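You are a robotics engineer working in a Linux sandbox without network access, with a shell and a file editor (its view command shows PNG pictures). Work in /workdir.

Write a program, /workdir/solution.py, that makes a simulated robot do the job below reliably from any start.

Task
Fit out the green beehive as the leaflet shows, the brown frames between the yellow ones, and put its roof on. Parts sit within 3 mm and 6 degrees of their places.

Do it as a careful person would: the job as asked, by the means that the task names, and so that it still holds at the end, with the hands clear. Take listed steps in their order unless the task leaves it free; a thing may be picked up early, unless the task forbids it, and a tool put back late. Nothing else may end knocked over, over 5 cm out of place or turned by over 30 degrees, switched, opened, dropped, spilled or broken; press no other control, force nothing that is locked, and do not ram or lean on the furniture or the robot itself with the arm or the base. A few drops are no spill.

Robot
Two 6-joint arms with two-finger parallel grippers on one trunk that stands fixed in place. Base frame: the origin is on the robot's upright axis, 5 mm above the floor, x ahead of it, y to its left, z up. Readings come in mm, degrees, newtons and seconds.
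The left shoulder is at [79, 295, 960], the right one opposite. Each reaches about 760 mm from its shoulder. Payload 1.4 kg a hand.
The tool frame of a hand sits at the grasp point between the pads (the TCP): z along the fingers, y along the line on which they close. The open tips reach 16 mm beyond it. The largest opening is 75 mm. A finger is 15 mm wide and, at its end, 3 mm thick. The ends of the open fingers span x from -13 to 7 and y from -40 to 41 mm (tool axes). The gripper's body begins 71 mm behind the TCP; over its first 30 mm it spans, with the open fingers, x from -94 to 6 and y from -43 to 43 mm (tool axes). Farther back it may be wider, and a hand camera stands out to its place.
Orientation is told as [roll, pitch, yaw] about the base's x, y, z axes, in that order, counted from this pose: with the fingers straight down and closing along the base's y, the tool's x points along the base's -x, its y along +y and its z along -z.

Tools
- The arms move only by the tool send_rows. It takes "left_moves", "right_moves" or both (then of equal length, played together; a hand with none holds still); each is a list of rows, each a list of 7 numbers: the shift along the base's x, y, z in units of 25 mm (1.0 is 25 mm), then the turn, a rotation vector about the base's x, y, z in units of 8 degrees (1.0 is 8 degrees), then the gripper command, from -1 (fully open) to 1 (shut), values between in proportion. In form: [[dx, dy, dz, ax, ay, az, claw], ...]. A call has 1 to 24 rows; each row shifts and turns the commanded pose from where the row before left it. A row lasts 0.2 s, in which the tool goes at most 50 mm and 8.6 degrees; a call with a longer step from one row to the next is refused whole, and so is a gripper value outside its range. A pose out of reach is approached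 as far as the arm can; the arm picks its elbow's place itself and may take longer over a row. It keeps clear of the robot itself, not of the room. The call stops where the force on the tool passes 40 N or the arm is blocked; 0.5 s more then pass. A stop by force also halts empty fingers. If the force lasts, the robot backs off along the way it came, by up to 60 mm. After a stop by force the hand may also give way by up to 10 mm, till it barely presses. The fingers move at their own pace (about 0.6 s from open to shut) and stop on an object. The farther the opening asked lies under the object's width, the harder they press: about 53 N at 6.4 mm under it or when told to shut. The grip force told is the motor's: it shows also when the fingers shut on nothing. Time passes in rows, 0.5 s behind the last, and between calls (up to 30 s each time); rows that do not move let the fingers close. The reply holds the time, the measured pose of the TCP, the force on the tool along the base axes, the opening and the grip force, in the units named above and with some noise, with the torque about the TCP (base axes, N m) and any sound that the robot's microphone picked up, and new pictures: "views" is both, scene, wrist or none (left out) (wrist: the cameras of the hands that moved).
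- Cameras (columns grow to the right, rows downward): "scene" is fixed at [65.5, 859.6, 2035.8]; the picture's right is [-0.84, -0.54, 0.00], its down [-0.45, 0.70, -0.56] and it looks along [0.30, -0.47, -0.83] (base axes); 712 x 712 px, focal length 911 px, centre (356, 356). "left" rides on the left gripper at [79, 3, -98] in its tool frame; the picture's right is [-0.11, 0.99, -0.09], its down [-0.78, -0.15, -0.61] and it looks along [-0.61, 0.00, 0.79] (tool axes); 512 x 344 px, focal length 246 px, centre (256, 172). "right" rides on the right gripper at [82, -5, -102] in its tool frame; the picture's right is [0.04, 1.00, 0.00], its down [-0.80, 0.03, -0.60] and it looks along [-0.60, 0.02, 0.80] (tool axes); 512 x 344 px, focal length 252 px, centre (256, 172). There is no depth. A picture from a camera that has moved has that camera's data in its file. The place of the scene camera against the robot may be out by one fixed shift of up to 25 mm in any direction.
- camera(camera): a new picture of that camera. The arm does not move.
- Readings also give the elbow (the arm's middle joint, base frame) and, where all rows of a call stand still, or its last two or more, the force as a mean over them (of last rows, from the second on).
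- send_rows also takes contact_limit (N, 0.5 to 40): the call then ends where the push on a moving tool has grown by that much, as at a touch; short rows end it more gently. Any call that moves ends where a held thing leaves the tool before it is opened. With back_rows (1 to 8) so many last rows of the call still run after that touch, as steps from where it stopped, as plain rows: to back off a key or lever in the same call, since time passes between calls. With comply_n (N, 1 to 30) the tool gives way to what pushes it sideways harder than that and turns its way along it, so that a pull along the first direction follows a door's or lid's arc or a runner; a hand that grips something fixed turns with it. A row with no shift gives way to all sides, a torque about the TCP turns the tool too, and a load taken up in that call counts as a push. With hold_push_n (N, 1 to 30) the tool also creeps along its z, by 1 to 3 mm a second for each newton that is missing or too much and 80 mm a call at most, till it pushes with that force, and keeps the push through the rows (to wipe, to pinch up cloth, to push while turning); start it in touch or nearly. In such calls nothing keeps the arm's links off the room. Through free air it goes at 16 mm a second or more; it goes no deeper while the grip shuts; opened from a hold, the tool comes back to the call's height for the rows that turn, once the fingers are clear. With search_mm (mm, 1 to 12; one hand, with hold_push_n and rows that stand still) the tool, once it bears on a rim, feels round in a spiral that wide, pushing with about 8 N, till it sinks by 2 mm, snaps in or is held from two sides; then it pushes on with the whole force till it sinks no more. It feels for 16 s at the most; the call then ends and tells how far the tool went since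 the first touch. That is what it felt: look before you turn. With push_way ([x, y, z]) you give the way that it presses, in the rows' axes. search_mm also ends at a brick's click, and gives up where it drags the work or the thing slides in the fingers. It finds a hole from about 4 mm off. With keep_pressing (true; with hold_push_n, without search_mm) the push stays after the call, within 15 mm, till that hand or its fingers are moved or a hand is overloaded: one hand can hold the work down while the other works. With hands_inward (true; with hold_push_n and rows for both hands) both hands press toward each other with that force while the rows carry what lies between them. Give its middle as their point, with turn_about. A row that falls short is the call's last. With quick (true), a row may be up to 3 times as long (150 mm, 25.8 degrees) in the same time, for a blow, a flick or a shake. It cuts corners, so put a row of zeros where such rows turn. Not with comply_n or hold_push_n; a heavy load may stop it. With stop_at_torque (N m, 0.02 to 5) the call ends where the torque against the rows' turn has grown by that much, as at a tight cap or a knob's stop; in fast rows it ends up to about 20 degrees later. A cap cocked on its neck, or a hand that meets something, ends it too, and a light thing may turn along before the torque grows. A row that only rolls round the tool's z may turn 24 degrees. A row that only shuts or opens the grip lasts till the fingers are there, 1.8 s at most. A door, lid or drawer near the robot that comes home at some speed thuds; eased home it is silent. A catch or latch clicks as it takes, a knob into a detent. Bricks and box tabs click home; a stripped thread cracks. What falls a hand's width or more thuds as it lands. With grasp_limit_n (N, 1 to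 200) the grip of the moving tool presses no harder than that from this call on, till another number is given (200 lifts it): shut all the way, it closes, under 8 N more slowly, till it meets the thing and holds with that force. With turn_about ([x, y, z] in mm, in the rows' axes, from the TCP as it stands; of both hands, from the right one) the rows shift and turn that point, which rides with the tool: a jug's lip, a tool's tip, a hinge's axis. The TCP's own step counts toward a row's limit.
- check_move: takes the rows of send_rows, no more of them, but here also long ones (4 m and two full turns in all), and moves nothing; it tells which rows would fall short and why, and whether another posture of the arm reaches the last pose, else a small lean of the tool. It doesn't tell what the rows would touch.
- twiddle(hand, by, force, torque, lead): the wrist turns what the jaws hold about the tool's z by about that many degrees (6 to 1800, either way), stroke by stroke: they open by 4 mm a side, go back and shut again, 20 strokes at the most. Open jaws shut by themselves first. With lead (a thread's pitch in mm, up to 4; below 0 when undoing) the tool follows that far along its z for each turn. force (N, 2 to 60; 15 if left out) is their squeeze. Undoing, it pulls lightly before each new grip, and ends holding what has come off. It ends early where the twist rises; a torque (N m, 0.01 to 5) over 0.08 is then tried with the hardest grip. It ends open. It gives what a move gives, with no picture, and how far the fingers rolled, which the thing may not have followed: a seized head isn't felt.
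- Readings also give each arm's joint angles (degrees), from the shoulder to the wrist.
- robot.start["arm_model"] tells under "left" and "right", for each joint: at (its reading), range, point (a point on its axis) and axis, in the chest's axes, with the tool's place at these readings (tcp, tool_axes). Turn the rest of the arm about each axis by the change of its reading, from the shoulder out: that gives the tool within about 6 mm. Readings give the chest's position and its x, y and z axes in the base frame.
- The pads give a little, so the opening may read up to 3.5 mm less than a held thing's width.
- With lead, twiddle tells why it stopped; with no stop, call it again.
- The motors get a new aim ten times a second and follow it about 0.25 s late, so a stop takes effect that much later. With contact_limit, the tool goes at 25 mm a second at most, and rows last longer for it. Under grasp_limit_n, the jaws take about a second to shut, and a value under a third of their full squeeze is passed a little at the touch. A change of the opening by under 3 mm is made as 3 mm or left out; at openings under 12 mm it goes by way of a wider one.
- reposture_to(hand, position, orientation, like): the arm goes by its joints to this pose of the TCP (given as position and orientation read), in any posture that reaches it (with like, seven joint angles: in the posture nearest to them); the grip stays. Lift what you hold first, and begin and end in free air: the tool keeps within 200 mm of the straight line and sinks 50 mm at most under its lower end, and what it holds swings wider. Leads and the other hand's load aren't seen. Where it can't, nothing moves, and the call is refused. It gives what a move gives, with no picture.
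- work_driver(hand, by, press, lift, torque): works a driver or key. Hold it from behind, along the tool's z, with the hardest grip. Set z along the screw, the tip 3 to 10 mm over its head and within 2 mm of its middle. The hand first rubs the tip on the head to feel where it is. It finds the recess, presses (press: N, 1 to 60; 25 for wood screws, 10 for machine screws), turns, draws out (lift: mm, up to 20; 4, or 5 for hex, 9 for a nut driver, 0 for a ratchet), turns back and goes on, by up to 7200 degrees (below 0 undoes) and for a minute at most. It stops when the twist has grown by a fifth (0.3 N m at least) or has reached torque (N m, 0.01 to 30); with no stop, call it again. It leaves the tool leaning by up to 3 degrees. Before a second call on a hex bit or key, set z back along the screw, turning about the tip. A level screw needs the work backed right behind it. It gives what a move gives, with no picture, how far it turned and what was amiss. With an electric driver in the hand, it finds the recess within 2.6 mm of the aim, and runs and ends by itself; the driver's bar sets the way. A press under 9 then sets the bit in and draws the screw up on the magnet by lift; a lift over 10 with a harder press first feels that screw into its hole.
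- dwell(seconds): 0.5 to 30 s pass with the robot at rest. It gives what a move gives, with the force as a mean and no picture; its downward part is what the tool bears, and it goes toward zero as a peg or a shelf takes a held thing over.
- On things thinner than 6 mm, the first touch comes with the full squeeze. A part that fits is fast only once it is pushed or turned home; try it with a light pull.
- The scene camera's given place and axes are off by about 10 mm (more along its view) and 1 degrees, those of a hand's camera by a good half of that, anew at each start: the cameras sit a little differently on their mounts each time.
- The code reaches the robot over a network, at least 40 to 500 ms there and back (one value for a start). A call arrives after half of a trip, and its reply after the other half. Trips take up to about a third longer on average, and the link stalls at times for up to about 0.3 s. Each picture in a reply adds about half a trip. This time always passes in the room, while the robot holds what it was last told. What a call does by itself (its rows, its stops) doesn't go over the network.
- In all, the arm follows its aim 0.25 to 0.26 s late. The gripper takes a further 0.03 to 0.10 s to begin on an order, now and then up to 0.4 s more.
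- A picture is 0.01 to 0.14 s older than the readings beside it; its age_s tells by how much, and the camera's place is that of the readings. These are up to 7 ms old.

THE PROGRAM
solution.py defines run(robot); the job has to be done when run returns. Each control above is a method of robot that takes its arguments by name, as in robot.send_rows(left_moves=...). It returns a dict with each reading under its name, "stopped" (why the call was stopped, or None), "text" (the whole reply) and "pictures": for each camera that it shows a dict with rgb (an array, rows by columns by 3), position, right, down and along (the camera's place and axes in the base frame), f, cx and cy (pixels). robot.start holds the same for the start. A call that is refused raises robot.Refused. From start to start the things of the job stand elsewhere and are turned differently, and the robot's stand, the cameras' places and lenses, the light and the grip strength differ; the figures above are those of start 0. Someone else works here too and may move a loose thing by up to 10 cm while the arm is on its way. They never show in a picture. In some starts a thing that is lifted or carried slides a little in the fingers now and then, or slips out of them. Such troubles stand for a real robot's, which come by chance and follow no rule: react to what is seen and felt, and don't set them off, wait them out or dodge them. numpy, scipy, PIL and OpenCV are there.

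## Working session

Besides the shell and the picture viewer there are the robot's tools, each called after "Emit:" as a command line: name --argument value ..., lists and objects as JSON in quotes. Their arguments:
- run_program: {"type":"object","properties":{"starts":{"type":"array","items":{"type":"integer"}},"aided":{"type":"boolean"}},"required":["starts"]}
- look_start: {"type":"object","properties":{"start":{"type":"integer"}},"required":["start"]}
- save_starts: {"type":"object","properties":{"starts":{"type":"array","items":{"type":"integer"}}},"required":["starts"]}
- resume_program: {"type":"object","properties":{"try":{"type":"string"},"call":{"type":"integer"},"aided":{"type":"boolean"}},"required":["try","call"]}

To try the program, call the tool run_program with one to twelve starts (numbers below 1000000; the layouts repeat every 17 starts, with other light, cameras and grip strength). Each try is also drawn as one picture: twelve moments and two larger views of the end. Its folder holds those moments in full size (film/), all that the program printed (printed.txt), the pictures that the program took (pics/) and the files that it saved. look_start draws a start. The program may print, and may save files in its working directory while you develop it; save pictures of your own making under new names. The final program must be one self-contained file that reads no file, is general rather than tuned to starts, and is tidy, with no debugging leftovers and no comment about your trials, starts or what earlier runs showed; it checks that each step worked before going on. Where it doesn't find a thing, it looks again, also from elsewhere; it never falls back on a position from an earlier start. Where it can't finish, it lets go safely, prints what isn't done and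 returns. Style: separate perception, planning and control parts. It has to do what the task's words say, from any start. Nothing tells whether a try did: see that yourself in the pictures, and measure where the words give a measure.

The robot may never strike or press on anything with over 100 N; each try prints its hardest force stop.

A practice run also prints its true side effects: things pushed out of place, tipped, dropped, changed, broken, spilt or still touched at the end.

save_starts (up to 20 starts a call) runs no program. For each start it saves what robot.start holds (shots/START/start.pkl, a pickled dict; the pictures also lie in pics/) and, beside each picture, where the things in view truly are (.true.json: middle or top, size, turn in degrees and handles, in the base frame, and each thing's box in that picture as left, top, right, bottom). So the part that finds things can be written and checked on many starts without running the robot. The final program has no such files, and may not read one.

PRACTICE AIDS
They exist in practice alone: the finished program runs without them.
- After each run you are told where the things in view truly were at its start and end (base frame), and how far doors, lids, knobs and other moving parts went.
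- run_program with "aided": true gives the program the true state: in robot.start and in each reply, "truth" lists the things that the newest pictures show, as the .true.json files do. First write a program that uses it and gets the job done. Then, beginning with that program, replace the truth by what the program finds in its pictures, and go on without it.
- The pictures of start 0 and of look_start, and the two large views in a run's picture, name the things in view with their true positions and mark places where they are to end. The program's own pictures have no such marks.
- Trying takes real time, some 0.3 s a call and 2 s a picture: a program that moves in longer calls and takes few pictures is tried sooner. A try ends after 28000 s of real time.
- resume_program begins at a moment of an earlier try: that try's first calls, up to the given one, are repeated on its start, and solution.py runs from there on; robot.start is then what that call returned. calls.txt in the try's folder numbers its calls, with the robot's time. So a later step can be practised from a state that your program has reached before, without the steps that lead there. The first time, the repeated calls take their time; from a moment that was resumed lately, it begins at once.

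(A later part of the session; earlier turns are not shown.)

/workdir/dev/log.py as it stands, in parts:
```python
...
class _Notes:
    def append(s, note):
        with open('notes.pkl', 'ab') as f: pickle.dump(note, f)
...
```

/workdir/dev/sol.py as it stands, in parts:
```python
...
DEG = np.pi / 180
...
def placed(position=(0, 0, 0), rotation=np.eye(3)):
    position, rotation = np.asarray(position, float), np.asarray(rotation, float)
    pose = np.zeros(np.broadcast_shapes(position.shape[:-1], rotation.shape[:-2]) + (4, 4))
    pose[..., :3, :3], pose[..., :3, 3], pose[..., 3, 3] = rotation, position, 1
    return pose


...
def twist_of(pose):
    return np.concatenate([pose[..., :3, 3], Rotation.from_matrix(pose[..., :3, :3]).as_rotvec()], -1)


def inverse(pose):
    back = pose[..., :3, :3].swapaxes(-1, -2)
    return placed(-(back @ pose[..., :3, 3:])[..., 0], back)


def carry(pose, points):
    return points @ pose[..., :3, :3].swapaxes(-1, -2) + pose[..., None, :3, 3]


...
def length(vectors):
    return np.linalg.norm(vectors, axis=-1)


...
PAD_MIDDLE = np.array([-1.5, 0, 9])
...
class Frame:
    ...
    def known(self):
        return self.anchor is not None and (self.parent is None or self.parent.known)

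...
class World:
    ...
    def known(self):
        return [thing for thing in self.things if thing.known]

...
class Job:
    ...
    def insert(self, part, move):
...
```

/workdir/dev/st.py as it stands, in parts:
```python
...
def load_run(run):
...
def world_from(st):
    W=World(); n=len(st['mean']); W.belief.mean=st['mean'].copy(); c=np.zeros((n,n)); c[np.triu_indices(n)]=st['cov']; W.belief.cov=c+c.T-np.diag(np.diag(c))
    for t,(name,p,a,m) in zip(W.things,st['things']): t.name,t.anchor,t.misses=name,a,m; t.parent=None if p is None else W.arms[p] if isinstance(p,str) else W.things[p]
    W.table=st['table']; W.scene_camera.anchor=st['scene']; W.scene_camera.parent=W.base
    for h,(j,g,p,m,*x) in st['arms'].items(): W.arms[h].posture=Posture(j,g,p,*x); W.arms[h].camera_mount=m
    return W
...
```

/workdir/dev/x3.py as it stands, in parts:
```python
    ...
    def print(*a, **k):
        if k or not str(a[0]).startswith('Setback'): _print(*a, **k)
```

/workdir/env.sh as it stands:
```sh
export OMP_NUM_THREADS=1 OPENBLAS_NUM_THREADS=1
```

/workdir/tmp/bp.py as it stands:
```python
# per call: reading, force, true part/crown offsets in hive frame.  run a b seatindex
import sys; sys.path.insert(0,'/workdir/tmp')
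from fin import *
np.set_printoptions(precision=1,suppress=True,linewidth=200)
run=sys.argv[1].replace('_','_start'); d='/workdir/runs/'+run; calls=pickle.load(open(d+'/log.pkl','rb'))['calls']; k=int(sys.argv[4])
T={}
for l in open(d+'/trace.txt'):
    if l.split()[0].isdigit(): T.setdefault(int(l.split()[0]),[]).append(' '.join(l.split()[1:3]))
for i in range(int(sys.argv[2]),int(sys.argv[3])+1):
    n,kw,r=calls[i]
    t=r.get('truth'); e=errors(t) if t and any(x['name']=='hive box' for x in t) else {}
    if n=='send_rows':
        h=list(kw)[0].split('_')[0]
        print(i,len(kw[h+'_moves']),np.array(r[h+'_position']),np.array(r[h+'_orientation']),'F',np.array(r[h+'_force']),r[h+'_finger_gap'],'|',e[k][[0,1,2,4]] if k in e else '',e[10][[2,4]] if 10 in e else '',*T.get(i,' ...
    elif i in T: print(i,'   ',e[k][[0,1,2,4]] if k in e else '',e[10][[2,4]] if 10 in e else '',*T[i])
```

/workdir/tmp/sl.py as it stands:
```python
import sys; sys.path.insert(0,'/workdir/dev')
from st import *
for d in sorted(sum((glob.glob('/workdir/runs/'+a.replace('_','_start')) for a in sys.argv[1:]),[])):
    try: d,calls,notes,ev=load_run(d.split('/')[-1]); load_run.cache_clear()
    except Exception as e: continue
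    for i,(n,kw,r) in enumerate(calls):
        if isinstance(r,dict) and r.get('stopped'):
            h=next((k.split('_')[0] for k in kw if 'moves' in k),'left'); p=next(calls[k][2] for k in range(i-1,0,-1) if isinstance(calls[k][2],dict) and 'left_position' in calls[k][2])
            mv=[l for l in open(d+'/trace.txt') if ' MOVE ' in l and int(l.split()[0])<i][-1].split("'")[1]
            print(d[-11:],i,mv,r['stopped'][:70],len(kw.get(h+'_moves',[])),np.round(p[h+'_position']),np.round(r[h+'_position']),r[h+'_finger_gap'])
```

```bash
cd /workdir; . ./env.sh; python tmp/fin.py '025_*'; python tmp/sl.py '025_*'; tmp/ev 025_117 | tail -42; echo; tmp/ev 025_113 | grep -v "'seat')" | head -40
```

```text
025_start105 552:{'float4': [2, -2, 0, 0, 0]} 1096:{'float4': [2, -3, 0, 0, 0]} worst (np.float64(3.7), 'float')
025_start113 1143:{'roof13': [-429, -65, -138, 68, 0]} worst (np.float64(455.7), 'roof')
025_start117 575:{'brood7': [1, -1, 9, 0, 0]} 633:{} 740:{'brood7': [6, 2, 4, -3, 7]} 1050:{} 1064:{'crown10': [379, 66, -126, -9, 0], 'feed 11': [87, -142, -124, 0, 0], 'cell 12': [302, -47, -124, 0, 0], 'roof13': [-321, -115, -122, -71, 0]} worst (np.float64(404.9), 'crown board')
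025_start120 1243:{} worst (np.float64(2.7), 'float')
025_start121 1003:{} worst (np.float64(2.0), 'feed bung')
025_start122 975:{} worst (np.float64(2.0), 'entrance slide')
025_start123 914:{} worst (np.float64(2.0), 'float')
025_start124 1180:{} worst (np.float64(2.2), 'roof')
025_start125 1351:{} worst (np.float64(2.4), 'float')
025_start126 1070:{} worst (np.float64(2.5), 'entrance slide')
025_start127 1092:{} worst (np.float64(2.4), 'vent slide')
025_start128 332:{'float4': [1, 3, 0, 0, 0]} 662:{} 909:{} worst (np.float64(2.2), 'float')
25_start120 919 crown board stopped in row 7 (right hand): the held thing left the tool; the comma 8 [ 324. -351.  764.] [ 324. -351.  804.] 0.0
25_start124 981 feed bung stopped in row 14 (right hand): the arm was blocked; the commanded pos 14 [ 688. -108.  897.] [ 692. -105.  896.] 38.4
131 SEATED entrance slide [0.2 -0.0 -0.0 -0.0 0.0 -0.2]
131 MOVE ('vent slide', 'l44 w12 [0.0 -13.0 48.1]', 2.3, 'seat')
176 SEATED vent slide [0.4 0.1 0.1 -0.1 -0.0 -0.3]
176 MOVE ('feeder', 'l48 w43 [-0.0 -38.9 27.8]', 14.6, 'table')
203 MOVE ('feeder', 'l40 w2 [-20.5 0.0 66.6]', 1.1, 'seat')
270 SEATED feeder [0.2 -0.6 -0.0 -0.2 -0.0 -0.1]
270 MOVE ('float', 'l36 w11 [0.0 0.0 62.0]', 1.1, 'seat')
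324 SEATED float [0.3 0.1 -0.0 -0.0 0.0 0.0]
324 MOVE ('excluder', 'r56 w11 [0.0 30.5 103.9]', 10.7, 'l40 w11 [0.0 -30.5 103.9]')
363 MOVE ('excluder', 'l40 w11 [0.0 -29.5 104.3]', 1.9, 'seat')
400 SEATED excluder [0.0 0.2 0.0 0.0 0.0 -0.1]
412 sought excluder 0.58/170 False [503. -86. 69.]
420 sought excluder 0.70/334 True [503. -86. 69.]
420 SEATED excluder [-0.3 -0.1 0.0 -0.0 0.0 -0.2]
420 MOVE ('brood frame', 'r68 w16 [0.0 16.7 93.6]', 9.8, 'l44 w16 [-0.0 -16.7 93.6]')
462 MOVE ('brood frame', 'l44 w17 [0.1 -16.1 93.9]', 0.7, 'seat')
501 SEATED brood frame [-0.0 0.0 -0.0 0.0 -0.0 0.0]
501 MOVE ('brood frame', 'r56 w16 [0.0 30.5 93.6]', 9.0, 'l48 w16 [0.0 -16.7 93.6]')
543 MOVE ('brood frame', 'l49 w17 [0.1 -16.1 93.3]', 0.9, 'seat')
575 SETBACK the brood frame hangs askew
575 MOVE ('brood frame', 'l54 w17 [1.0 -19.1 94.2]', 3.7, 'seat')
625 SETBACK the brood frame is not where it was
633 sought brood frame 0.77/407 True [573. -33. 220.]
633 MOVE ('brood frame', 'l49 w17 [0.1 -16.9 93.3]', 4.9, 'seat')
666 SETBACK the brood frame is not where it was
674 sought brood frame 0.76/356 True [573. -32. 225.]
674 MOVE ('brood frame', 'l49 w17 [0.0 -16.8 93.4]', 9.9, 'seat')
740 SETBACK the brood frame is not where it was
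740 MOVE ('brood frame', 'l72 w17 [2.6 -25.8 108.0]', 13.6, 'r80 w16 [0.0 30.5 93.6]')
747 SETBACK the brood frame is not where it was
755 sought brood frame 0.21/345 False [337. -38. 155.]
755 MOVE ('brood frame', 'l26 w17 [4.7 -7.7 134.2]', 11.9, 'r80 w16 [0.0 30.5 93.6]')
761 shifted? feed bung 2 False [0. 0. 0.]
783 SETBACK the brood frame is not where it was
783 MOVE ('brood frame', 'r53 w17 [0.3 37.6 93.1]', 6.0, 'l60 w16 [0.0 0.0 93.6]')
805 MOVE ('brood frame', 'l59 w17 [-0.1 -1.8 92.9]', 1.6, 'seat')
961 SETBACK the brood frame does not go in
961 MOVE ('brood frame', 'l60 w17 [-2.6 -0.0 69.8]', 13.4, 'r80 w16 [0.0 30.5 93.6]')
986 MOVE ('brood frame', 'r79 w17 [0.3 29.5 94.9]', 6.3, 'l48 w16 [-0.0 -16.7 93.6]')
1008 MOVE ('brood frame', 'l48 w17 [-0.0 -16.6 95.1]', 16.9, 'seat')
1050 SETBACK the brood frame hangs askew
1050 MOVE ('brood frame', 'l53 w17 [1.2 -17.1 95.3]', 57.4, 'table')

86 MOVE ('hive', 'r28 w17 [-5.3 -65.3 128.5]', 0.7, 'haul')
108 hauled [-6.1 2.6 -0. 0. -0. 0.4]
113 shifted? hive 2 True [ 92. -32. 0.]
114 SETBACK the hive has been moved
122 shifted? landing board 2 False [0. 0. 0.]
138 shifted? crown board 3 False [0. 0. 0.]
142 shifted? crown board 3 False [0. 0. 0.]
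148 shifted? crown board 3 False [0. 0. 0.]
160 SEATED landing board [-0.5 -0.0 0.2 -0.2 0.0 0.0]
171 sought landing board 0.75/69 True [556. -71. 19.]
171 SEATED landing board [-0.2 -0.5 0.1 -0.1 -0.0 0.0]
171 MOVE ('entrance slide', 'r60 w42 [0.0 0.0 53.8]', 10.8, 'l60 w14 [0.0 -14.8 54.8]')
242 SEATED entrance slide [-0.3 0.4 -0.2 -0.1 -0.2 -0.1]
242 MOVE ('vent slide', 'l-60 w42 [0.0 0.0 53.8]', 8.7, 'r44 w14 [0.0 -14.8 54.8]')
298 shifted? crown board 3 False [0. 0. 0.]
302 shifted? crown board 3 False [0. 0. 0.]
315 shifted? crown board 3 False [0. 0. 0.]
323 SEATED vent slide [0.5 0.3 -0.0 0.1 0.0 0.3]
323 MOVE ('feeder', 'l52 w2 [-23.4 0.0 75.9]', 9.2, 'table')
426 SEATED feeder [-0.1 -0.1 0.0 -0.1 0.1 -0.2]
436 sought landing board 0.76/72 True [555. -72. 19.]
436 SEATED landing board [-0.5 -0.4 0.1 -0.0 -0.0 -0.0]
478 SEATED float [-0.1 -0.0 0.0 0.0 0.0 -0.0]
534 SEATED excluder [0.4 -0.7 0.1 -0.1 0.0 -0.2]
545 sought landing board 0.70/50 True [555. -72. 19.]
545 SEATED landing board [-0.5 -0.5 0.1 -0.1 0.0 0.1]
554 sought brood frame 0.77/337 True [ 490. -448. 77.]
585 shifted? crown board 3 False [0. 0. 0.]
590 shifted? crown board 3 False [0. 0. 0.]
600 shifted? crown board 3 False [0. 0. 0.]
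629 SEATED brood frame [0.3 0.2 0.0 0.0 -0.0 0.2]
638 sought landing board 0.72/63 True [555. -72. 19.]
638 SEATED landing board [-0.3 -0.6 0.1 0.0 -0.0 -0.1]
645 sought brood frame 0.81/249 True [ 556. -347. 77.]
704 SEATED brood frame [0.3 0.0 -0.0 -0.0 0.0 0.1]
761 SEATED honey frame [-0.2 -0.2 -0.0 0.0 0.1 0.2]
770 sought honey frame 0.72/336 True [ 468. -482. 77.]
797 shifted? crown board 3 False [0. 0. 0.]
802 shifted? crown board 3 False [0. 0. 0.]
807 shifted? crown board 3 False [0. 0. 0.]
```

```bash
cd /workdir; . ./env.sh; tmp/t 025_117 462 580 150 | grep -v "nudge\|lined\|lookout" | head -50; python tmp/bp.py 025_117 560 576 7 | cut -c1-150
```

```text
462 MOVE ('brood frame', 'l44 w17 [0.1 -16.1 93.9]', 0.7, 'seat')
478 hover 85.1 aim [0. 0.] [-1.0 0.4 92.0] [0.1 0.2 0.1] max 92.1 hive:84/534,81/309 brood:81/105,73/84
481 stroke [-1.2 1.4 78.9] [0.4 0.1 0.1] max 79.3 hive:84/481,81/328 brood:82/94,71/73
485 hover 21.7 aim [0. 0.] [0.0 0.3 28.3] [-0.1 0.0 0.0] max 28.5 hive:85/406,81/315 brood:82/37,69/52
488 stroke [-0.0 0.4 16.4] [-0.1 0.2 -0.0] max 16.5 hive:86/226,80/311 brood:74/13,65/49
491 hover 6.2 aim [0. 0.] [0.9 0.2 10.4] [-0.2 -0.3 -0.2] max 10.7 hive:86/226,81/312 brood:61/13,70/36
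496 stroke [-0.6 0.9 1.0] [-0.1 0.0 0.1] max 1.2 hive:86/595,82/311 brood:-,68/33
501 examine 0.74/67 0.76/70
501 SEATED brood frame [-0.0 0.0 -0.0 0.0 -0.0 0.0] hive:86/531,83/324
501 MOVE ('brood frame', 'r56 w16 [0.0 30.5 93.6]', 9.0, 'l48 w16 [0.0 -16.7 93.6]')
515 before grasp [0.9 -0.1 0.4 -0.0 0.1 0.1] gap 29.0 rack:79/250 brood:76/85
518 lifted [0.9 -0.3 0.5 -0.1 0.3 -0.1] gap 15.7 brood:72/103
538 before grasp [-0.1 -0.6 -0.0 -0.0 0.7 0.0] gap 38.0 brood:88/113
543 MOVE ('brood frame', 'l49 w17 [0.1 -16.1 93.3]', 0.9, 'seat')
559 hover 85.0 aim [0. 0.] [-0.0 -0.2 89.6] [-0.1 -0.1 0.0] max 89.7 hive:85/398,75/351 brood:79/107,72/91
562 stroke [-0.0 -0.5 79.7] [-0.1 -0.1 -0.0] max 79.7 hive:83/380,74/359 brood:81/95,73/86
566 hover 21.7 aim [0. 0.] [1.4 0.9 28.0] [0.0 -0.0 -0.1] max 28.1 hive:85/159,75/344 brood:83/33,52/55
571 stroke [-0.7 1.3 16.1] [-0.5 0.3 0.1] max 16.6 hive:86/275,76/336 brood:68/15,55/48
575 SETBACK the brood frame hangs askew
575 MOVE ('brood frame', 'l54 w17 [1.0 -19.1 94.2]', 3.7, 'seat')
560 4 [555.8 -14.5 934.7] [ -4.2 -49.4 -48.3] F [ 0.2 -0.3 -0.2] 15.9 | [32.   0.1 -0.1  0. ] [-125.7    0. ]
562     [32.   0.1 -0.1  0. ] [-125.7    0. ] stroke [-0.0
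563 6 [556.  -15.4 909.3] [ -3.7 -49.6 -48.6] F [ 0.2 -0.1  0. ] 15.9 | [32.   0.1 -0.1  0. ] [-125.7    0. ]
564 7 [555.1 -17.3 883. ] [ -4.2 -49.6 -48.6] F [0.5 0.2 0.6] 15.9 | [ 2.   0.1 27.9  1. ] [-125.7    0. ]
566     [ 2.   0.1 27.9  1. ] [-125.7    0. ] hover 21.7
567 2 [553.7 -14.1 880.6] [ -3.7 -48.6 -48.8] F [-0.4  0.5 -1.1] 15.9 | [ 1.8 -3.5 23.9  1. ] [-125.7    0. ]
568 2 [555.8 -15.1 882.5] [ -3.5 -49.2 -48.8] F [-0.3  0.  -0.9] 15.9 | [-0.  -0.9 25.9  1. ] [-125.7    0. ] lined [-0.4
569 4 [557.5 -16.  871.2] [ -3.6 -49.1 -48.8] F [-1.   1.  -0.4] 15.9 | [-0.2  0.5 15.9  1. ] [-125.7    0. ]
571     [-0.2  0.5 15.9  1. ] [-125.7    0. ] stroke [-0.7
572 4 [556.8 -13.6 865.8] [ -4.  -49.4 -48.3] F [ 2.8 -1.2 -0.9] 15.9 | [ 1.4 -0.7  8.9  0. ] [-125.7    0. ]
575 17 [556.7 -11.8 986.6] [ -4.2 -49.4 -48.3] F [-5.   1.7 -1.6] 15.9 | [32.   0.1 -0.1  0. ] [-125.7    0. ] SETBACK the MOVE ('brood
576 20 [ 226.  -468.2  998.6] [  0.2  -2.  -45.5] F [ 1.4 -0.2  1.2] 3.5 | [32.   0.1 -0.1  0. ] [-125.7    0. ]
```

```bash
cd /workdir; . ./env.sh; python dev/st.py 1.5 025_117:570 025_117:571 025_117:573 025_117:574; tmp/t 025_117 576 745 150 | grep -v "nudge\|lined\|lookout" | head -50
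```

```text
587 hover 85.0 aim [0. 0.] [-0.2 1.2 87.8] [0.3 -0.0 -0.2] max 88.1 hive:84/391,75/296 brood:81/105,76/84
592 stroke [-1.4 2.3 80.7] [0.2 -0.1 -0.1] max 80.9 hive:83/380,75/323 brood:81/100,76/98
596 hover 21.7 aim [0. 0.] [-0.1 0.6 28.9] [0.3 0.1 0.0] max 29.2 hive:84/158,78/339 brood:80/34,61/62
604 stroke [-1.2 3.7 21.2] [0.4 1.0 0.0] max 21.8 hive:86/250,78/323 brood:78/18,53/54
607 hover 21.7 aim [ 0.3 -1.1] [-0.2 1.0 28.3] [0.4 0.5 -0.1] max 28.7 hive:85/151,78/340 brood:82/32,60/62
612 stroke [-0.8 0.0 15.5] [-0.4 -0.2 0.0] max 15.9 hive:86/286,78/339 brood:73/14,54/50
615 hover 6.2 aim [0. 0.] [-0.7 0.5 14.0] [0.5 -0.0 -0.0] max 14.5 hive:87/290,78/343 brood:74/12,65/53
625 SETBACK the brood frame is not where it was
633 sought brood frame 0.77/407 True [573. -33. 220.]
633 MOVE ('brood frame', 'l49 w17 [0.1 -16.9 93.3]', 4.9, 'seat')
646 hover 85.0 aim [0. 0.] [-0.9 1.2 93.9] [0.2 0.2 0.2] max 94.1 hive:83/431,76/318 brood:80/112,78/115
650 stroke [0.0 0.2 80.4] [0.3 0.2 -0.2] max 80.7 hive:84/384,78/334 brood:82/96,75/96
654 hover 21.7 aim [0. 0.] [-0.1 0.7 28.9] [0.2 0.1 0.2] max 29.2 hive:84/156,78/357 brood:80/34,62/62
658 stroke [-0.3 0.7 16.4] [-0.4 0.0 0.2] max 16.8 hive:86/277,78/347 brood:74/15,58/58
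661 hover 6.2 aim [0. 0.] [0.7 0.1 10.8] [0.2 -0.1 -0.1] max 10.9 hive:86/219,79/343 brood:38/8,65/48
666 SETBACK the brood frame is not where it was
674 sought brood frame 0.76/356 True [573. -32. 225.]
674 MOVE ('brood frame', 'l49 w17 [0.0 -16.8 93.4]', 9.9, 'seat')
687 hover 85.0 aim [0. 0.] [-0.2 0.1 90.8] [-0.0 0.1 -0.1] max 90.8 hive:84/398,76/250 brood:79/109,68/64
690 stroke [0.1 -0.6 80.0] [-0.1 0.0 -0.1] max 80.0 hive:83/386,77/252 brood:80/95,70/53
694 hover 21.7 aim [0. 0.] [0.2 0.5 26.6] [0.1 0.1 -0.0] max 26.7 hive:86/198,79/255 brood:81/30,58/36
700 stroke [-0.9 2.7 20.4] [0.5 0.4 0.0] max 20.9 hive:88/260,79/254 brood:75/18,51/32
703 hover 21.7 aim [ 0.3 -0.9] [1.0 -0.2 27.7] [-0.0 -0.1 -0.1] max 27.8 hive:84/162,79/254 brood:83/33,54/34
708 stroke [0.6 0.4 17.2] [-0.5 -0.2 -0.1] max 17.7 hive:86/273,80/254 brood:78/15,55/31
711 hover 6.2 aim [0. 0.] [0.6 0.6 12.3] [0.1 -0.0 -0.1] max 12.4 hive:86/217,78/253 brood:64/10,60/30
714 stroke [-2.2 2.4 2.8] [-1.7 3.0 0.5] max 5.0 hive:86/252,80/252 brood:-,61/29
717 hover 6.2 aim [ 0.8 -0.3] [-1.7 2.4 12.1] [-3.0 2.3 0.4] max 15.5 hive:85/211,80/254 brood:13/9,61/35
730 stroke [-2.8 2.7 2.5] [-1.7 2.9 0.2] max 4.6 hive:87/246,80/262 brood:-,55/28
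733 coaxed 1 [-1.2 3.6 2.2] [-0.2 -0.2 -0.7] max 2.4 hive:84/244,80/256 brood:-,53/29
736 home None [-1.4 3.8 1.9] [0.5 0.4 -0.5] max 2.5 hive:86/243,80/260 brood:-,53/30
740 SETBACK the brood frame is not where it was
740 MOVE ('brood frame', 'l72 w17 [2.6 -25.8 108.0]', 13.6, 'r80 w16 [0.0 30.5 93.6]')
```

View /workdir/tmp/a.png

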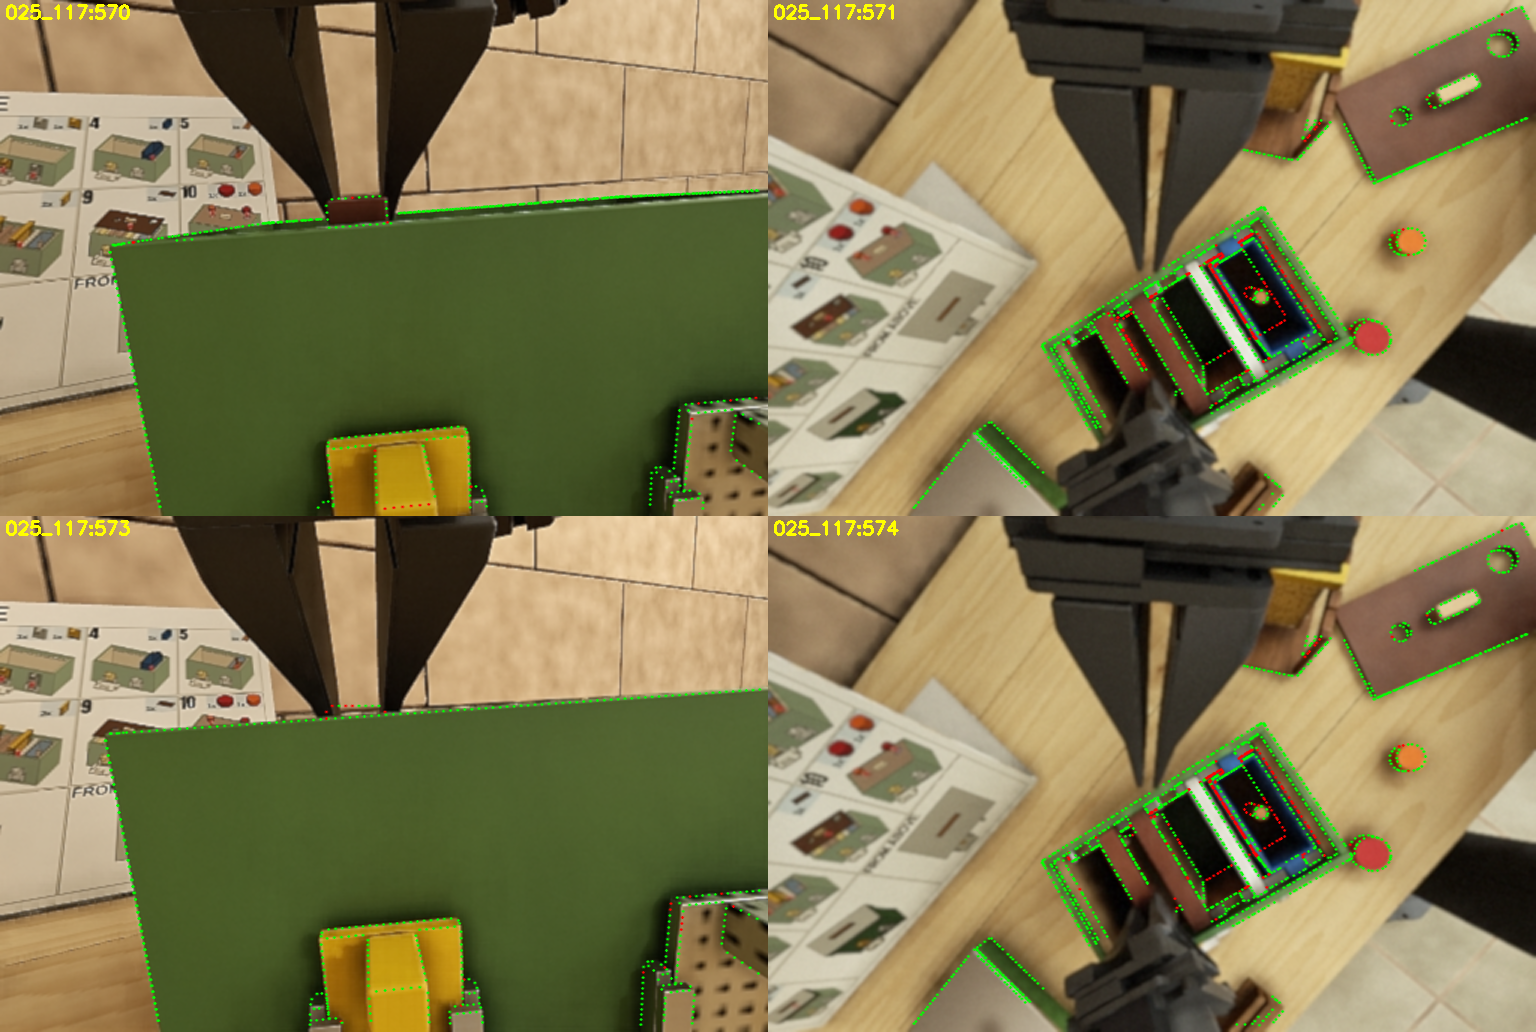

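```bash
cd /workdir; . ./env.sh; grep -n "^class \|^def " src/d_vision.py; sed -n '/^class Support/,/^class Tracker/p' src/d_vision.py; sed -n '/^class Eyes/,$p' src/d_vision.py
```

```text
15:def look_of(colours):
19:class Picture:
102:def find_palette(world, pictures):
124:def cast_rays(eye, rays, scene):
144:class Outline:
174:def side_evidence(picture, sides, before, after):
180:def rough_scores(outline, pixels, width):
188:class Matches:
225:def find_camera_mount(shots, told):
264:class Support:
287:def total(supports):
291:def support_for(things, findings):
296:class Tracker:
389:def around(point, reach):
393:class Finder:
562:class FallenFinder(Finder):
589:class HeldFinder(Finder):
605:class Inventory:
699:class Eyes:
class Support:
    """How many edge points of a thing were expected in the lit parts of a picture, and how many were found."""
    expected: float = 0.0
    found: float = 0.0

    def __add__(self, other):
        return Support(self.expected + other.expected, self.found + other.found)

    @property
    def share(self):
        return self.found / (self.expected + 2)

    @property
    def merit(self):
        return self.found - 0.6 * self.expected

    def under(self, share):
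        return self.expected > 20 and self.share < share

    def beats(self, other, margin=0.08):
        return self.share > max(other.share + margin, 0.55) and self.found > other.found + 40 * margin


def total(supports):
    return sum(supports, Support())


def support_for(things, findings):
    """The things' summed Support in the findings of several pictures."""
    return total(finding.get(thing, Support()) for finding in findings for thing in things)


class Tracker:
class Eyes:
    """Takes pictures and keeps the belief up to date with them."""

    def __init__(self, robot, world):
        self.robot, self.world, self.tracker = robot, world, Tracker(world)
        told = world.base.pose @ read_camera(robot.start['pictures']['scene'])
        world.scene_camera.put(told, (14, 14, 18, 0.8, 0.8, 0.8), world.base)
        self.palettes, self.unseen = {}, set()

    def learn_colours(self, pictures):
        for carrier in {picture.carrier for picture in pictures}:
            taken = [picture for picture in pictures if picture.carrier is carrier]
            self.palettes[carrier] = find_palette(self.world, taken)
            for picture in taken:
                picture.surface_mean[2:] = self.palettes[carrier][2:]

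    def shoot(self, camera):
        postures = {hand: arm.posture for hand, arm in self.world.arms.items()}
        return {**self.robot.camera(camera=camera)['pictures'][camera], 'camera': camera, 'postures': postures}

    def develop(self, shot):
        arm = self.world.arms.get(shot['camera'])
        carrier, mount = (arm, arm.camera_mount) if arm else (self.world.scene_camera, np.eye(4))
        picture = Picture(shot, carrier, mount, shot['postures'], self.palettes.get(carrier, SURFACE_MEAN))
        with self.world.at(picture.postures):
            picture.mark_robot(self.world)
            picture.learn_table_colour(self.world)
        return picture

    def picture(self, camera):
        return self.develop(self.shoot(camera))

    def look(self, arms, needed=()):
        """Takes in pictures from the arms' cameras. The needed things are sought harder than the others."""
        pictures = [self.picture(arm.hand) for arm in arms]
        findings, strays = self._follow(pictures, needed), []
        for thing in self.world.known():
            support = support_for([thing], findings)
            if any(support_for([thing], [each]).under(POOR) for each in findings):
                thing.misses += 1
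            elif support.share > 0.55:
                thing.misses = 0
            if thing.parent is None and thing.misses < 4 and support.under(0.58 if thing in needed else 0.4):
                strays.append(thing)
        if strays:
            self._find_shifted(strays, pictures + [self.picture('scene')])

    def check_table(self):
        """Lets the scene camera tell what has been moved. It is too far off to refine the rest."""
        picture, start = self.picture('scene'), self.world.save()
        supports = self.tracker.absorb(picture)
        self.world.restore(start)
        unseen = {thing for thing, support in supports.items() if thing.parent is None and support.under(0.35)}
        self._find_shifted(unseen - self.unseen, [picture])
        self.unseen = unseen

    def examine(self, thing, pictures, seat=None):
        """Returns the thing's Support. It counts as in the seat unless the pictures clearly say otherwise."""
        world, start = self.world, self.world.save()
        support = support_for([thing], self._follow(pictures, thing.stack))
        if seat:
            elsewhere = world.save()
            world.restore(start)
            thing.put(seat.pose_for(thing, world), np.zeros(6), world[seat.host])
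            thing.stir(1)
            seated = support_for([thing], self._follow(pictures, thing.stack[1:]))
            trace('examine', f'{support.share:.2f}/{support.expected:.0f} {seated.share:.2f}/{seated.expected:.0f}')
            if not support.beats(seated):
                return seated
            world.restore(elsewhere)
        return support

    def search(self, thing, pictures, reach):
        """Whether the pictures, and one from the scene camera, show the thing in a new place."""
        pictures = pictures + [self.picture('scene')]
        return thing.parent is None and Finder(self.tracker, thing, pictures, GOOD).find_shifted() \
            or self.search_round(thing, pictures, thing.middle, reach)

    def search_round(self, thing, pictures, spot, reach):
        return FallenFinder(self.tracker, thing, pictures, GOOD).find_lying(around(spot, reach))

    def search_hand(self, thing, pictures):
        return HeldFinder(self.tracker, thing, pictures + [self.picture(thing.parent.hand)], GOOD).find_turned()

    def doubtful(self, things, pictures):
        """Those of the things that fit the pictures badly, or hardly show in them though nothing covers them."""
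        findings = self._follow(pictures, ())
        supports = {thing: support_for([thing], findings) for thing in things}
        return [thing for thing, support in supports.items()
                if support.under(FAIR) or support.expected < 25 and not self.world.is_covered(thing)]

    def _follow(self, pictures, needed):
        """What the tracker finds in each picture. Needed things that fit badly may have slid, seldom by much."""
        world, start = self.world, self.world.save()
        findings, best = [self.tracker.absorb(picture) for picture in pictures], world.save()
        for amount, share, margin in ((3, FAIR + 0.03, 0.08), (10, POOR + 0.05, 0.15)):
            slid = [thing for thing in needed if any(support_for([thing], [each]).under(share) for each in findings)]
            if slid:
                world.restore(start)
                for thing in slid:
                    thing.stir(amount)
                worst_first = np.argsort([support_for(slid, [each]).merit for each in findings])
                trial = {i: self.tracker.absorb(pictures[i]) for i in worst_first}
                trial = [trial[i] for i in sorted(trial)]
                if support_for(slid, trial).beats(support_for(slid, findings), margin):
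                    findings, best = trial, world.save()
        world.restore(best)
        return findings

    def _find_shifted(self, things, pictures):
        for thing in things:
            was = thing.middle
            found = Finder(self.tracker, thing, pictures).find_shifted()
            trace('shifted?', thing.name, len(pictures), found, (thing.middle - was).round())
```

```bash
cd /workdir; . ./env.sh; cat tmp/pv.py; cat tmp/fo.py; sed -n '/^class Tracker/,/^def around/p' src/d_vision.py; ls runs | tr '\n' ' '
```

```text
# in-hand change of the estimate between 'lifted'-1 (grasp) and first hover, per part
import sys; sys.path.insert(0,'/workdir/dev')
from st import *
from collections import defaultdict
np.set_printoptions(precision=1,suppress=True,linewidth=200)
R=defaultdict(list)
for d in sorted(sum((glob.glob('/workdir/runs/'+a+'_start*') for a in sys.argv[1:]),[])):
    run=d.split('/')[-1]
    try: d,calls,notes,ev=load_run(run)
    except Exception as e: continue
    g=None
    for l in open(d+'/trace.txt'):
        w=l.split()
        if len(w)>2 and w[1]=='before': g=int(w[0])
        if len(w)>2 and w[1]=='hover' and g:
            i=int(w[0]); W,_,T=state(run,i); p=next((t for t in W.known() if isinstance(t.parent,ArmModel)),None)
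            if p is None: continue
            k=W.things.index(p); h=p.parent.hand
            W0,_,_=state(run,g); a=W0.arms[h]; c=calls[g+1][2]
            if h+'_position' in c: a.posture.joints=read_joints(c,h)
            l0=inverse(a.pose)@W0.things[k].pose
            e=twist_of(placed(-PAD_MIDDLE)@p.local_pose@inverse(l0)@placed(PAD_MIDDLE))/np.repeat((1,DEG),3)
            R[p.name].append((run,e)); g=None
    load_run.cache_clear()
for n,v in R.items():
    E=np.array([e for _,e in v]); print(n,len(v),'med',np.median(E,0),'mad',1.48*np.median(np.abs(E-np.median(E,0)),0))
    print('    ',*[f'{r[:3]}_{r[9:]}:{e[[0,2,4]]}' for r,e in v if abs(e[4])>1.2 or length(e[[0,2]])>2.5])
# re-run _follow on logged pictures: run i j name
import sys; sys.path.insert(0,'/workdir/dev')
from st import *
run=sys.argv[1].replace('_','_start'); idx=eval(sys.argv[2])
for seed in range(4):
    W,p,_=state(run,idx[0],False); pics=[]
    for i in idx:
        pics.append(picture_at(W,run,i)); pics[-1].surface_mean=load_run(run)[2][i][5]
    E=Eyes.__new__(Eyes); E.world=W; E.tracker=Tracker(W); E.tracker.random=np.random.default_rng(seed)
    t=next((t for t in W.named(sys.argv[3]) if isinstance(t.parent,ArmModel)),W[sys.argv[3]]); p0=t.pose
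    f=E._follow(pics,[t,W['hive']])
    print([f'{x[t].share:.2f}/{x[t].expected:.0f}' for x in f if t in x],(twist_of(inverse(p0)@t.pose)/np.repeat((1,DEG),3)).round(1))
tile([overlay(W,p,1.2,mask=False) for p in pics],2)
class Tracker:
    """Corrects the belief by the edges that a picture shows."""

    def __init__(self, world):
        self.world, self.belief = world, world.belief
        self.random = np.random.default_rng(0)

    def outlines(self, picture, things, **manner):
        camera, poses = picture.pose, {thing: thing.pose for thing in self.world.known()}
        outlines = [Outline(picture, camera, thing, poses[thing], poses.items(), **manner) for thing in things]
        return [outline for outline in outlines if outline.weights.sum() > 4]

    def absorb(self, picture, things=None, least_share=0.35):
        """Returns each thing's Support. A picture that fits badly as a whole leaves the belief as it was."""
        with self.world.at(picture.postures):
            outlines = self.outlines(picture, things or self.world.known())
            links = {outline.thing: self._link(picture, outline.thing) for outline in outlines}
            doubts = {outline.thing: self._doubt(outline, links[outline.thing]) for outline in outlines}
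            before, supports, things = self.belief.mean.copy(), {}, list(links)
            if not things:
                return supports
            if max(doubts.values()) > 4:
                self._align_roughly(picture, {thing: links[thing] for thing in things if doubts[thing] > 3},
                                    max(doubts.values()))
            for reach in (7, 3):
                matches = [Matches(outline, reach) for outline in self.outlines(picture, things)]
                for blur in np.geomspace(0.45 * reach, 0.8, 5):
                    gain = self._step(picture, matches, links, blur, before, supports)
                things = [thing for thing in things if supports.get(thing, Support()).share > 0.25]
            if total(supports.values()).share > least_share:
                self.belief.cov = (gain + gain.T) / 2
            else:
                self.belief.mean = before
            return supports

    def _link(self, picture, thing):
        """How the thing's pose against the camera, about its middle, and its size go with the unknowns."""
        motion = adjoint(inverse(thing.middle_pose)) @ (thing.jacobian() - picture.carrier.jacobian())
        return np.vstack([motion, self.belief.columns(thing.scale_slot, [[1]])])

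    def _doubt(self, outline, link):
        """By about how many pixels the outline may be off."""
        thing, picture = outline.thing, outline.picture
        variances = np.diag(link @ self.belief.cov @ link.T)
        spread = np.sqrt(variances[:3].sum() + variances[3:].sum() * thing.shape.radius ** 2 / 2)
        return spread * picture.focal / max(length(thing.middle - picture.pose[:3, 3]), thing.shape.radius)

    def _align_roughly(self, picture, links, doubt):
        """Moves the mean to the best of many draws from the belief, drawn ever closer round the best."""
        values, vectors = np.linalg.eigh(self.belief.cov)
        root, view = vectors * np.sqrt(np.maximum(values, 0)), inverse(picture.pose)
        spread, best = 1.2, np.zeros((1, len(root)))
        outlines = self.outlines(picture, list(links), width=4, spacing=9)
        while spread * doubt > 1.5:
            draws = np.vstack([best, np.resize(best, (400, len(root)))
                               + spread * self.random.normal(size=(400, len(root))) @ root.T])
            scores = np.zeros(len(draws))
            for outline in outlines:
                thing, changes = outline.thing, draws @ links[outline.thing].T
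                points = outline.points * (thing.scale + changes[:, 6:, None]) - thing.shape.middle * thing.scale
                pixels = picture.pixels(carry(view @ thing.middle_pose @ moved(changes[:, :6]), points))
                scores += rough_scores(outline, pixels, np.clip(0.4 * spread * doubt, 2.5, 8))
            spread, best = 0.6 * spread, draws[np.argsort(-scores)[:8]]
        self.belief.mean = self.belief.mean + best[0]

    def _step(self, picture, all_matches, links, blur, before, supports):
        """One Gauss-Newton step of the Kalman update; returns the covariance that would follow."""
        belief, view = self.belief, inverse(picture.pose)
        information, push = np.zeros_like(belief.cov), np.zeros_like(before)
        for matches in all_matches:
            outline, thing = matches.outline, matches.outline.thing
            to_camera, arms = view @ thing.middle_pose, (outline.points - thing.shape.middle) * thing.scale
            seen = carry(to_camera, arms)
            misses, weights = matches.pull(picture.pixels(seen), blur)
            supports[thing] = Support(outline.weights @ matches.lit, weights @ matches.lit)
            slopes = matches.slopes(seen) @ to_camera[:3, :3]
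            slopes = np.c_[slopes, np.cross(arms, slopes), (slopes * outline.points).sum(1)]
            weighted = slopes.T * weights / blur ** 2
            # The edge points of one thing err together by this much, however many they are.
            common = (0.15 + 0.2 * length(to_camera[:3, 3]) / picture.focal) \
                / np.r_[1, 1, 1, [thing.shape.radius] * 3, thing.shape.radius / 2]
            weighted = links[thing].T @ np.linalg.solve(np.eye(7) + weighted @ slopes * common ** 2, weighted)
            information += weighted @ slopes @ links[thing]
            push += weighted @ misses
        gain = np.linalg.solve(np.eye(len(before)) + belief.cov @ information, belief.cov)
        belief.mean = before + gain @ (push + information @ (belief.mean - before))
        return gain


WORK_AREA = np.array([[200.0, -620], [860, 680]])
UPRIGHT = np.eye(4)[None]


def around(point, reach):
002_start4 003_start0 004_start12 004_start3 004_start8 005_start13 005_start2 005_start7 007_start0 008_start3 009_start3 010_start17 010_start18 010_start19 010_start20 010_start21 010_start22 010_start23 010_start24 010_start25 011_start8 011_start9 012_start0 012_start1 012_start10 012_start2 012_start4 012_start7 012_start8 012_start9 013_start0 013_start1 013_start11 013_start12 013_start13 013_start14 013_start15 013_start2 013_start3 013_start4 013_start7 013_start9 014_start37 014_start38 014_start39 014_start40 014_start41 014_start42 014_start43 014_start44 014_start45 014_start46 014_start47 014_start51 015_start52 015_start53 015_start54 015_start55 015_start56 015_start57 015_start58 015_start59 015_start60 015_start61 016_start0 017_start0 018_start1000 018_start1001 018_start1002 018_start1003 018_start62 018_start63 018_start64 018_start65 018_start66 018_start67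 018_start71 018_start74 019_start62 019_start63 019_start65 019_start68 019_start69 019_start70 019_start71 019_start72 019_start73 019_start75 019_start76 019_start77 020_start78 020_start79 020_start80 020_start81 020_start82 020_start83 020_start84 020_start85 020_start86 020_start87 020_start88 020_start89 021_start100 021_start101 021_start90 021_start91 021_start92 021_start93 021_start94 021_start95 021_start96 021_start97 021_start98 021_start99 022_start1004 022_start1005 022_start1006 022_start1007 022_start1008 022_start1009 023_start102 023_start103 023_start104 023_start105 023_start106 023_start107 023_start108 023_start109 023_start110 023_start111 023_start112 023_start113 024_start102 024_start103 024_start105 024_start111 024_start112 024_start113 024_start114 024_start115 024_start116 024_start117 024_start118 024_start119 025_start105 025_start113 025_start117 025_start120 025_start121 025_start122 025_start123 025_start124 025_start125 025_start126 025_start127 025_start128 
```

```bash
cd /workdir; . ./env.sh; cat tmp/bp.py | head -30; cat > tmp/jump.py <<'E'
# all looks in which the held part's in-hand pose jumped; replays them
import sys; sys.path.insert(0,'/workdir/dev')
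from st import *
import sol
np.set_printoptions(precision=1,suppress=True,linewidth=200)
out=[]
for d in sorted(sum((glob.glob('/workdir/runs/'+a+'_start*') for a in sys.argv[2:]),[])):
    run=d.split('/')[-1]
    try: d,calls,notes,ev=load_run(run)
    except Exception as e: continue
    groups={}
    for i,n in notes.items(): groups.setdefault(n[2],[]).append(i)
    for st,idx in groups.items():
        W=world_from(pickle.loads(zlib.decompress(st))); p=next((t for t in W.known() if isinstance(t.parent,ArmModel)),None)
        if p is None or len(idx)>2: continue
        l0=p.local_pose; W.belief.mean=notes[idx[0]][3].copy(); l1=p.local_pose
        jump=length(carry(l1,p.corners)-carry(l0,p.corners)).max()
        if jump>2.5: out.append((run,sorted(idx),W.things.index(p),jump,twist_of(placed(-PAD_MIDDLE)@l1@inverse(l0)@placed(PAD_MIDDLE))/np.repeat((1,DEG),3),p.name))
    load_run.cache_clear()
pickle.dump(out,open(sys.argv[1],'wb')); print(len(out))
E
(python tmp/jump.py tmp/j1.pkl 020 023 & python tmp/jump.py tmp/j2.pkl 024 025; wait)
```

```text
# per call: reading, force, true part/crown offsets in hive frame.  run a b seatindex
import sys; sys.path.insert(0,'/workdir/tmp')
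from fin import *
np.set_printoptions(precision=1,suppress=True,linewidth=200)
run=sys.argv[1].replace('_','_start'); d='/workdir/runs/'+run; calls=pickle.load(open(d+'/log.pkl','rb'))['calls']; k=int(sys.argv[4])
T={}
for l in open(d+'/trace.txt'):
    if l.split()[0].isdigit(): T.setdefault(int(l.split()[0]),[]).append(' '.join(l.split()[1:3]))
for i in range(int(sys.argv[2]),int(sys.argv[3])+1):
    n,kw,r=calls[i]
    t=r.get('truth'); e=errors(t) if t and any(x['name']=='hive box' for x in t) else {}
    if n=='send_rows':
        h=list(kw)[0].split('_')[0]
        print(i,len(kw[h+'_moves']),np.array(r[h+'_position']),np.array(r[h+'_orientation']),'F',np.array(r[h+'_force']),r[h+'_finger_gap'],'|',e[k][[0,1,2,4]] if k in e else '',e[10][[2,4]] if 10 in e else '',*T.get(i,''))
    elif i in T: print(i,'   ',e[k][[0,1,2,4]] if k in e else '',e[10][[2,4]] if 10 in e else '',*T[i])
129
109
```

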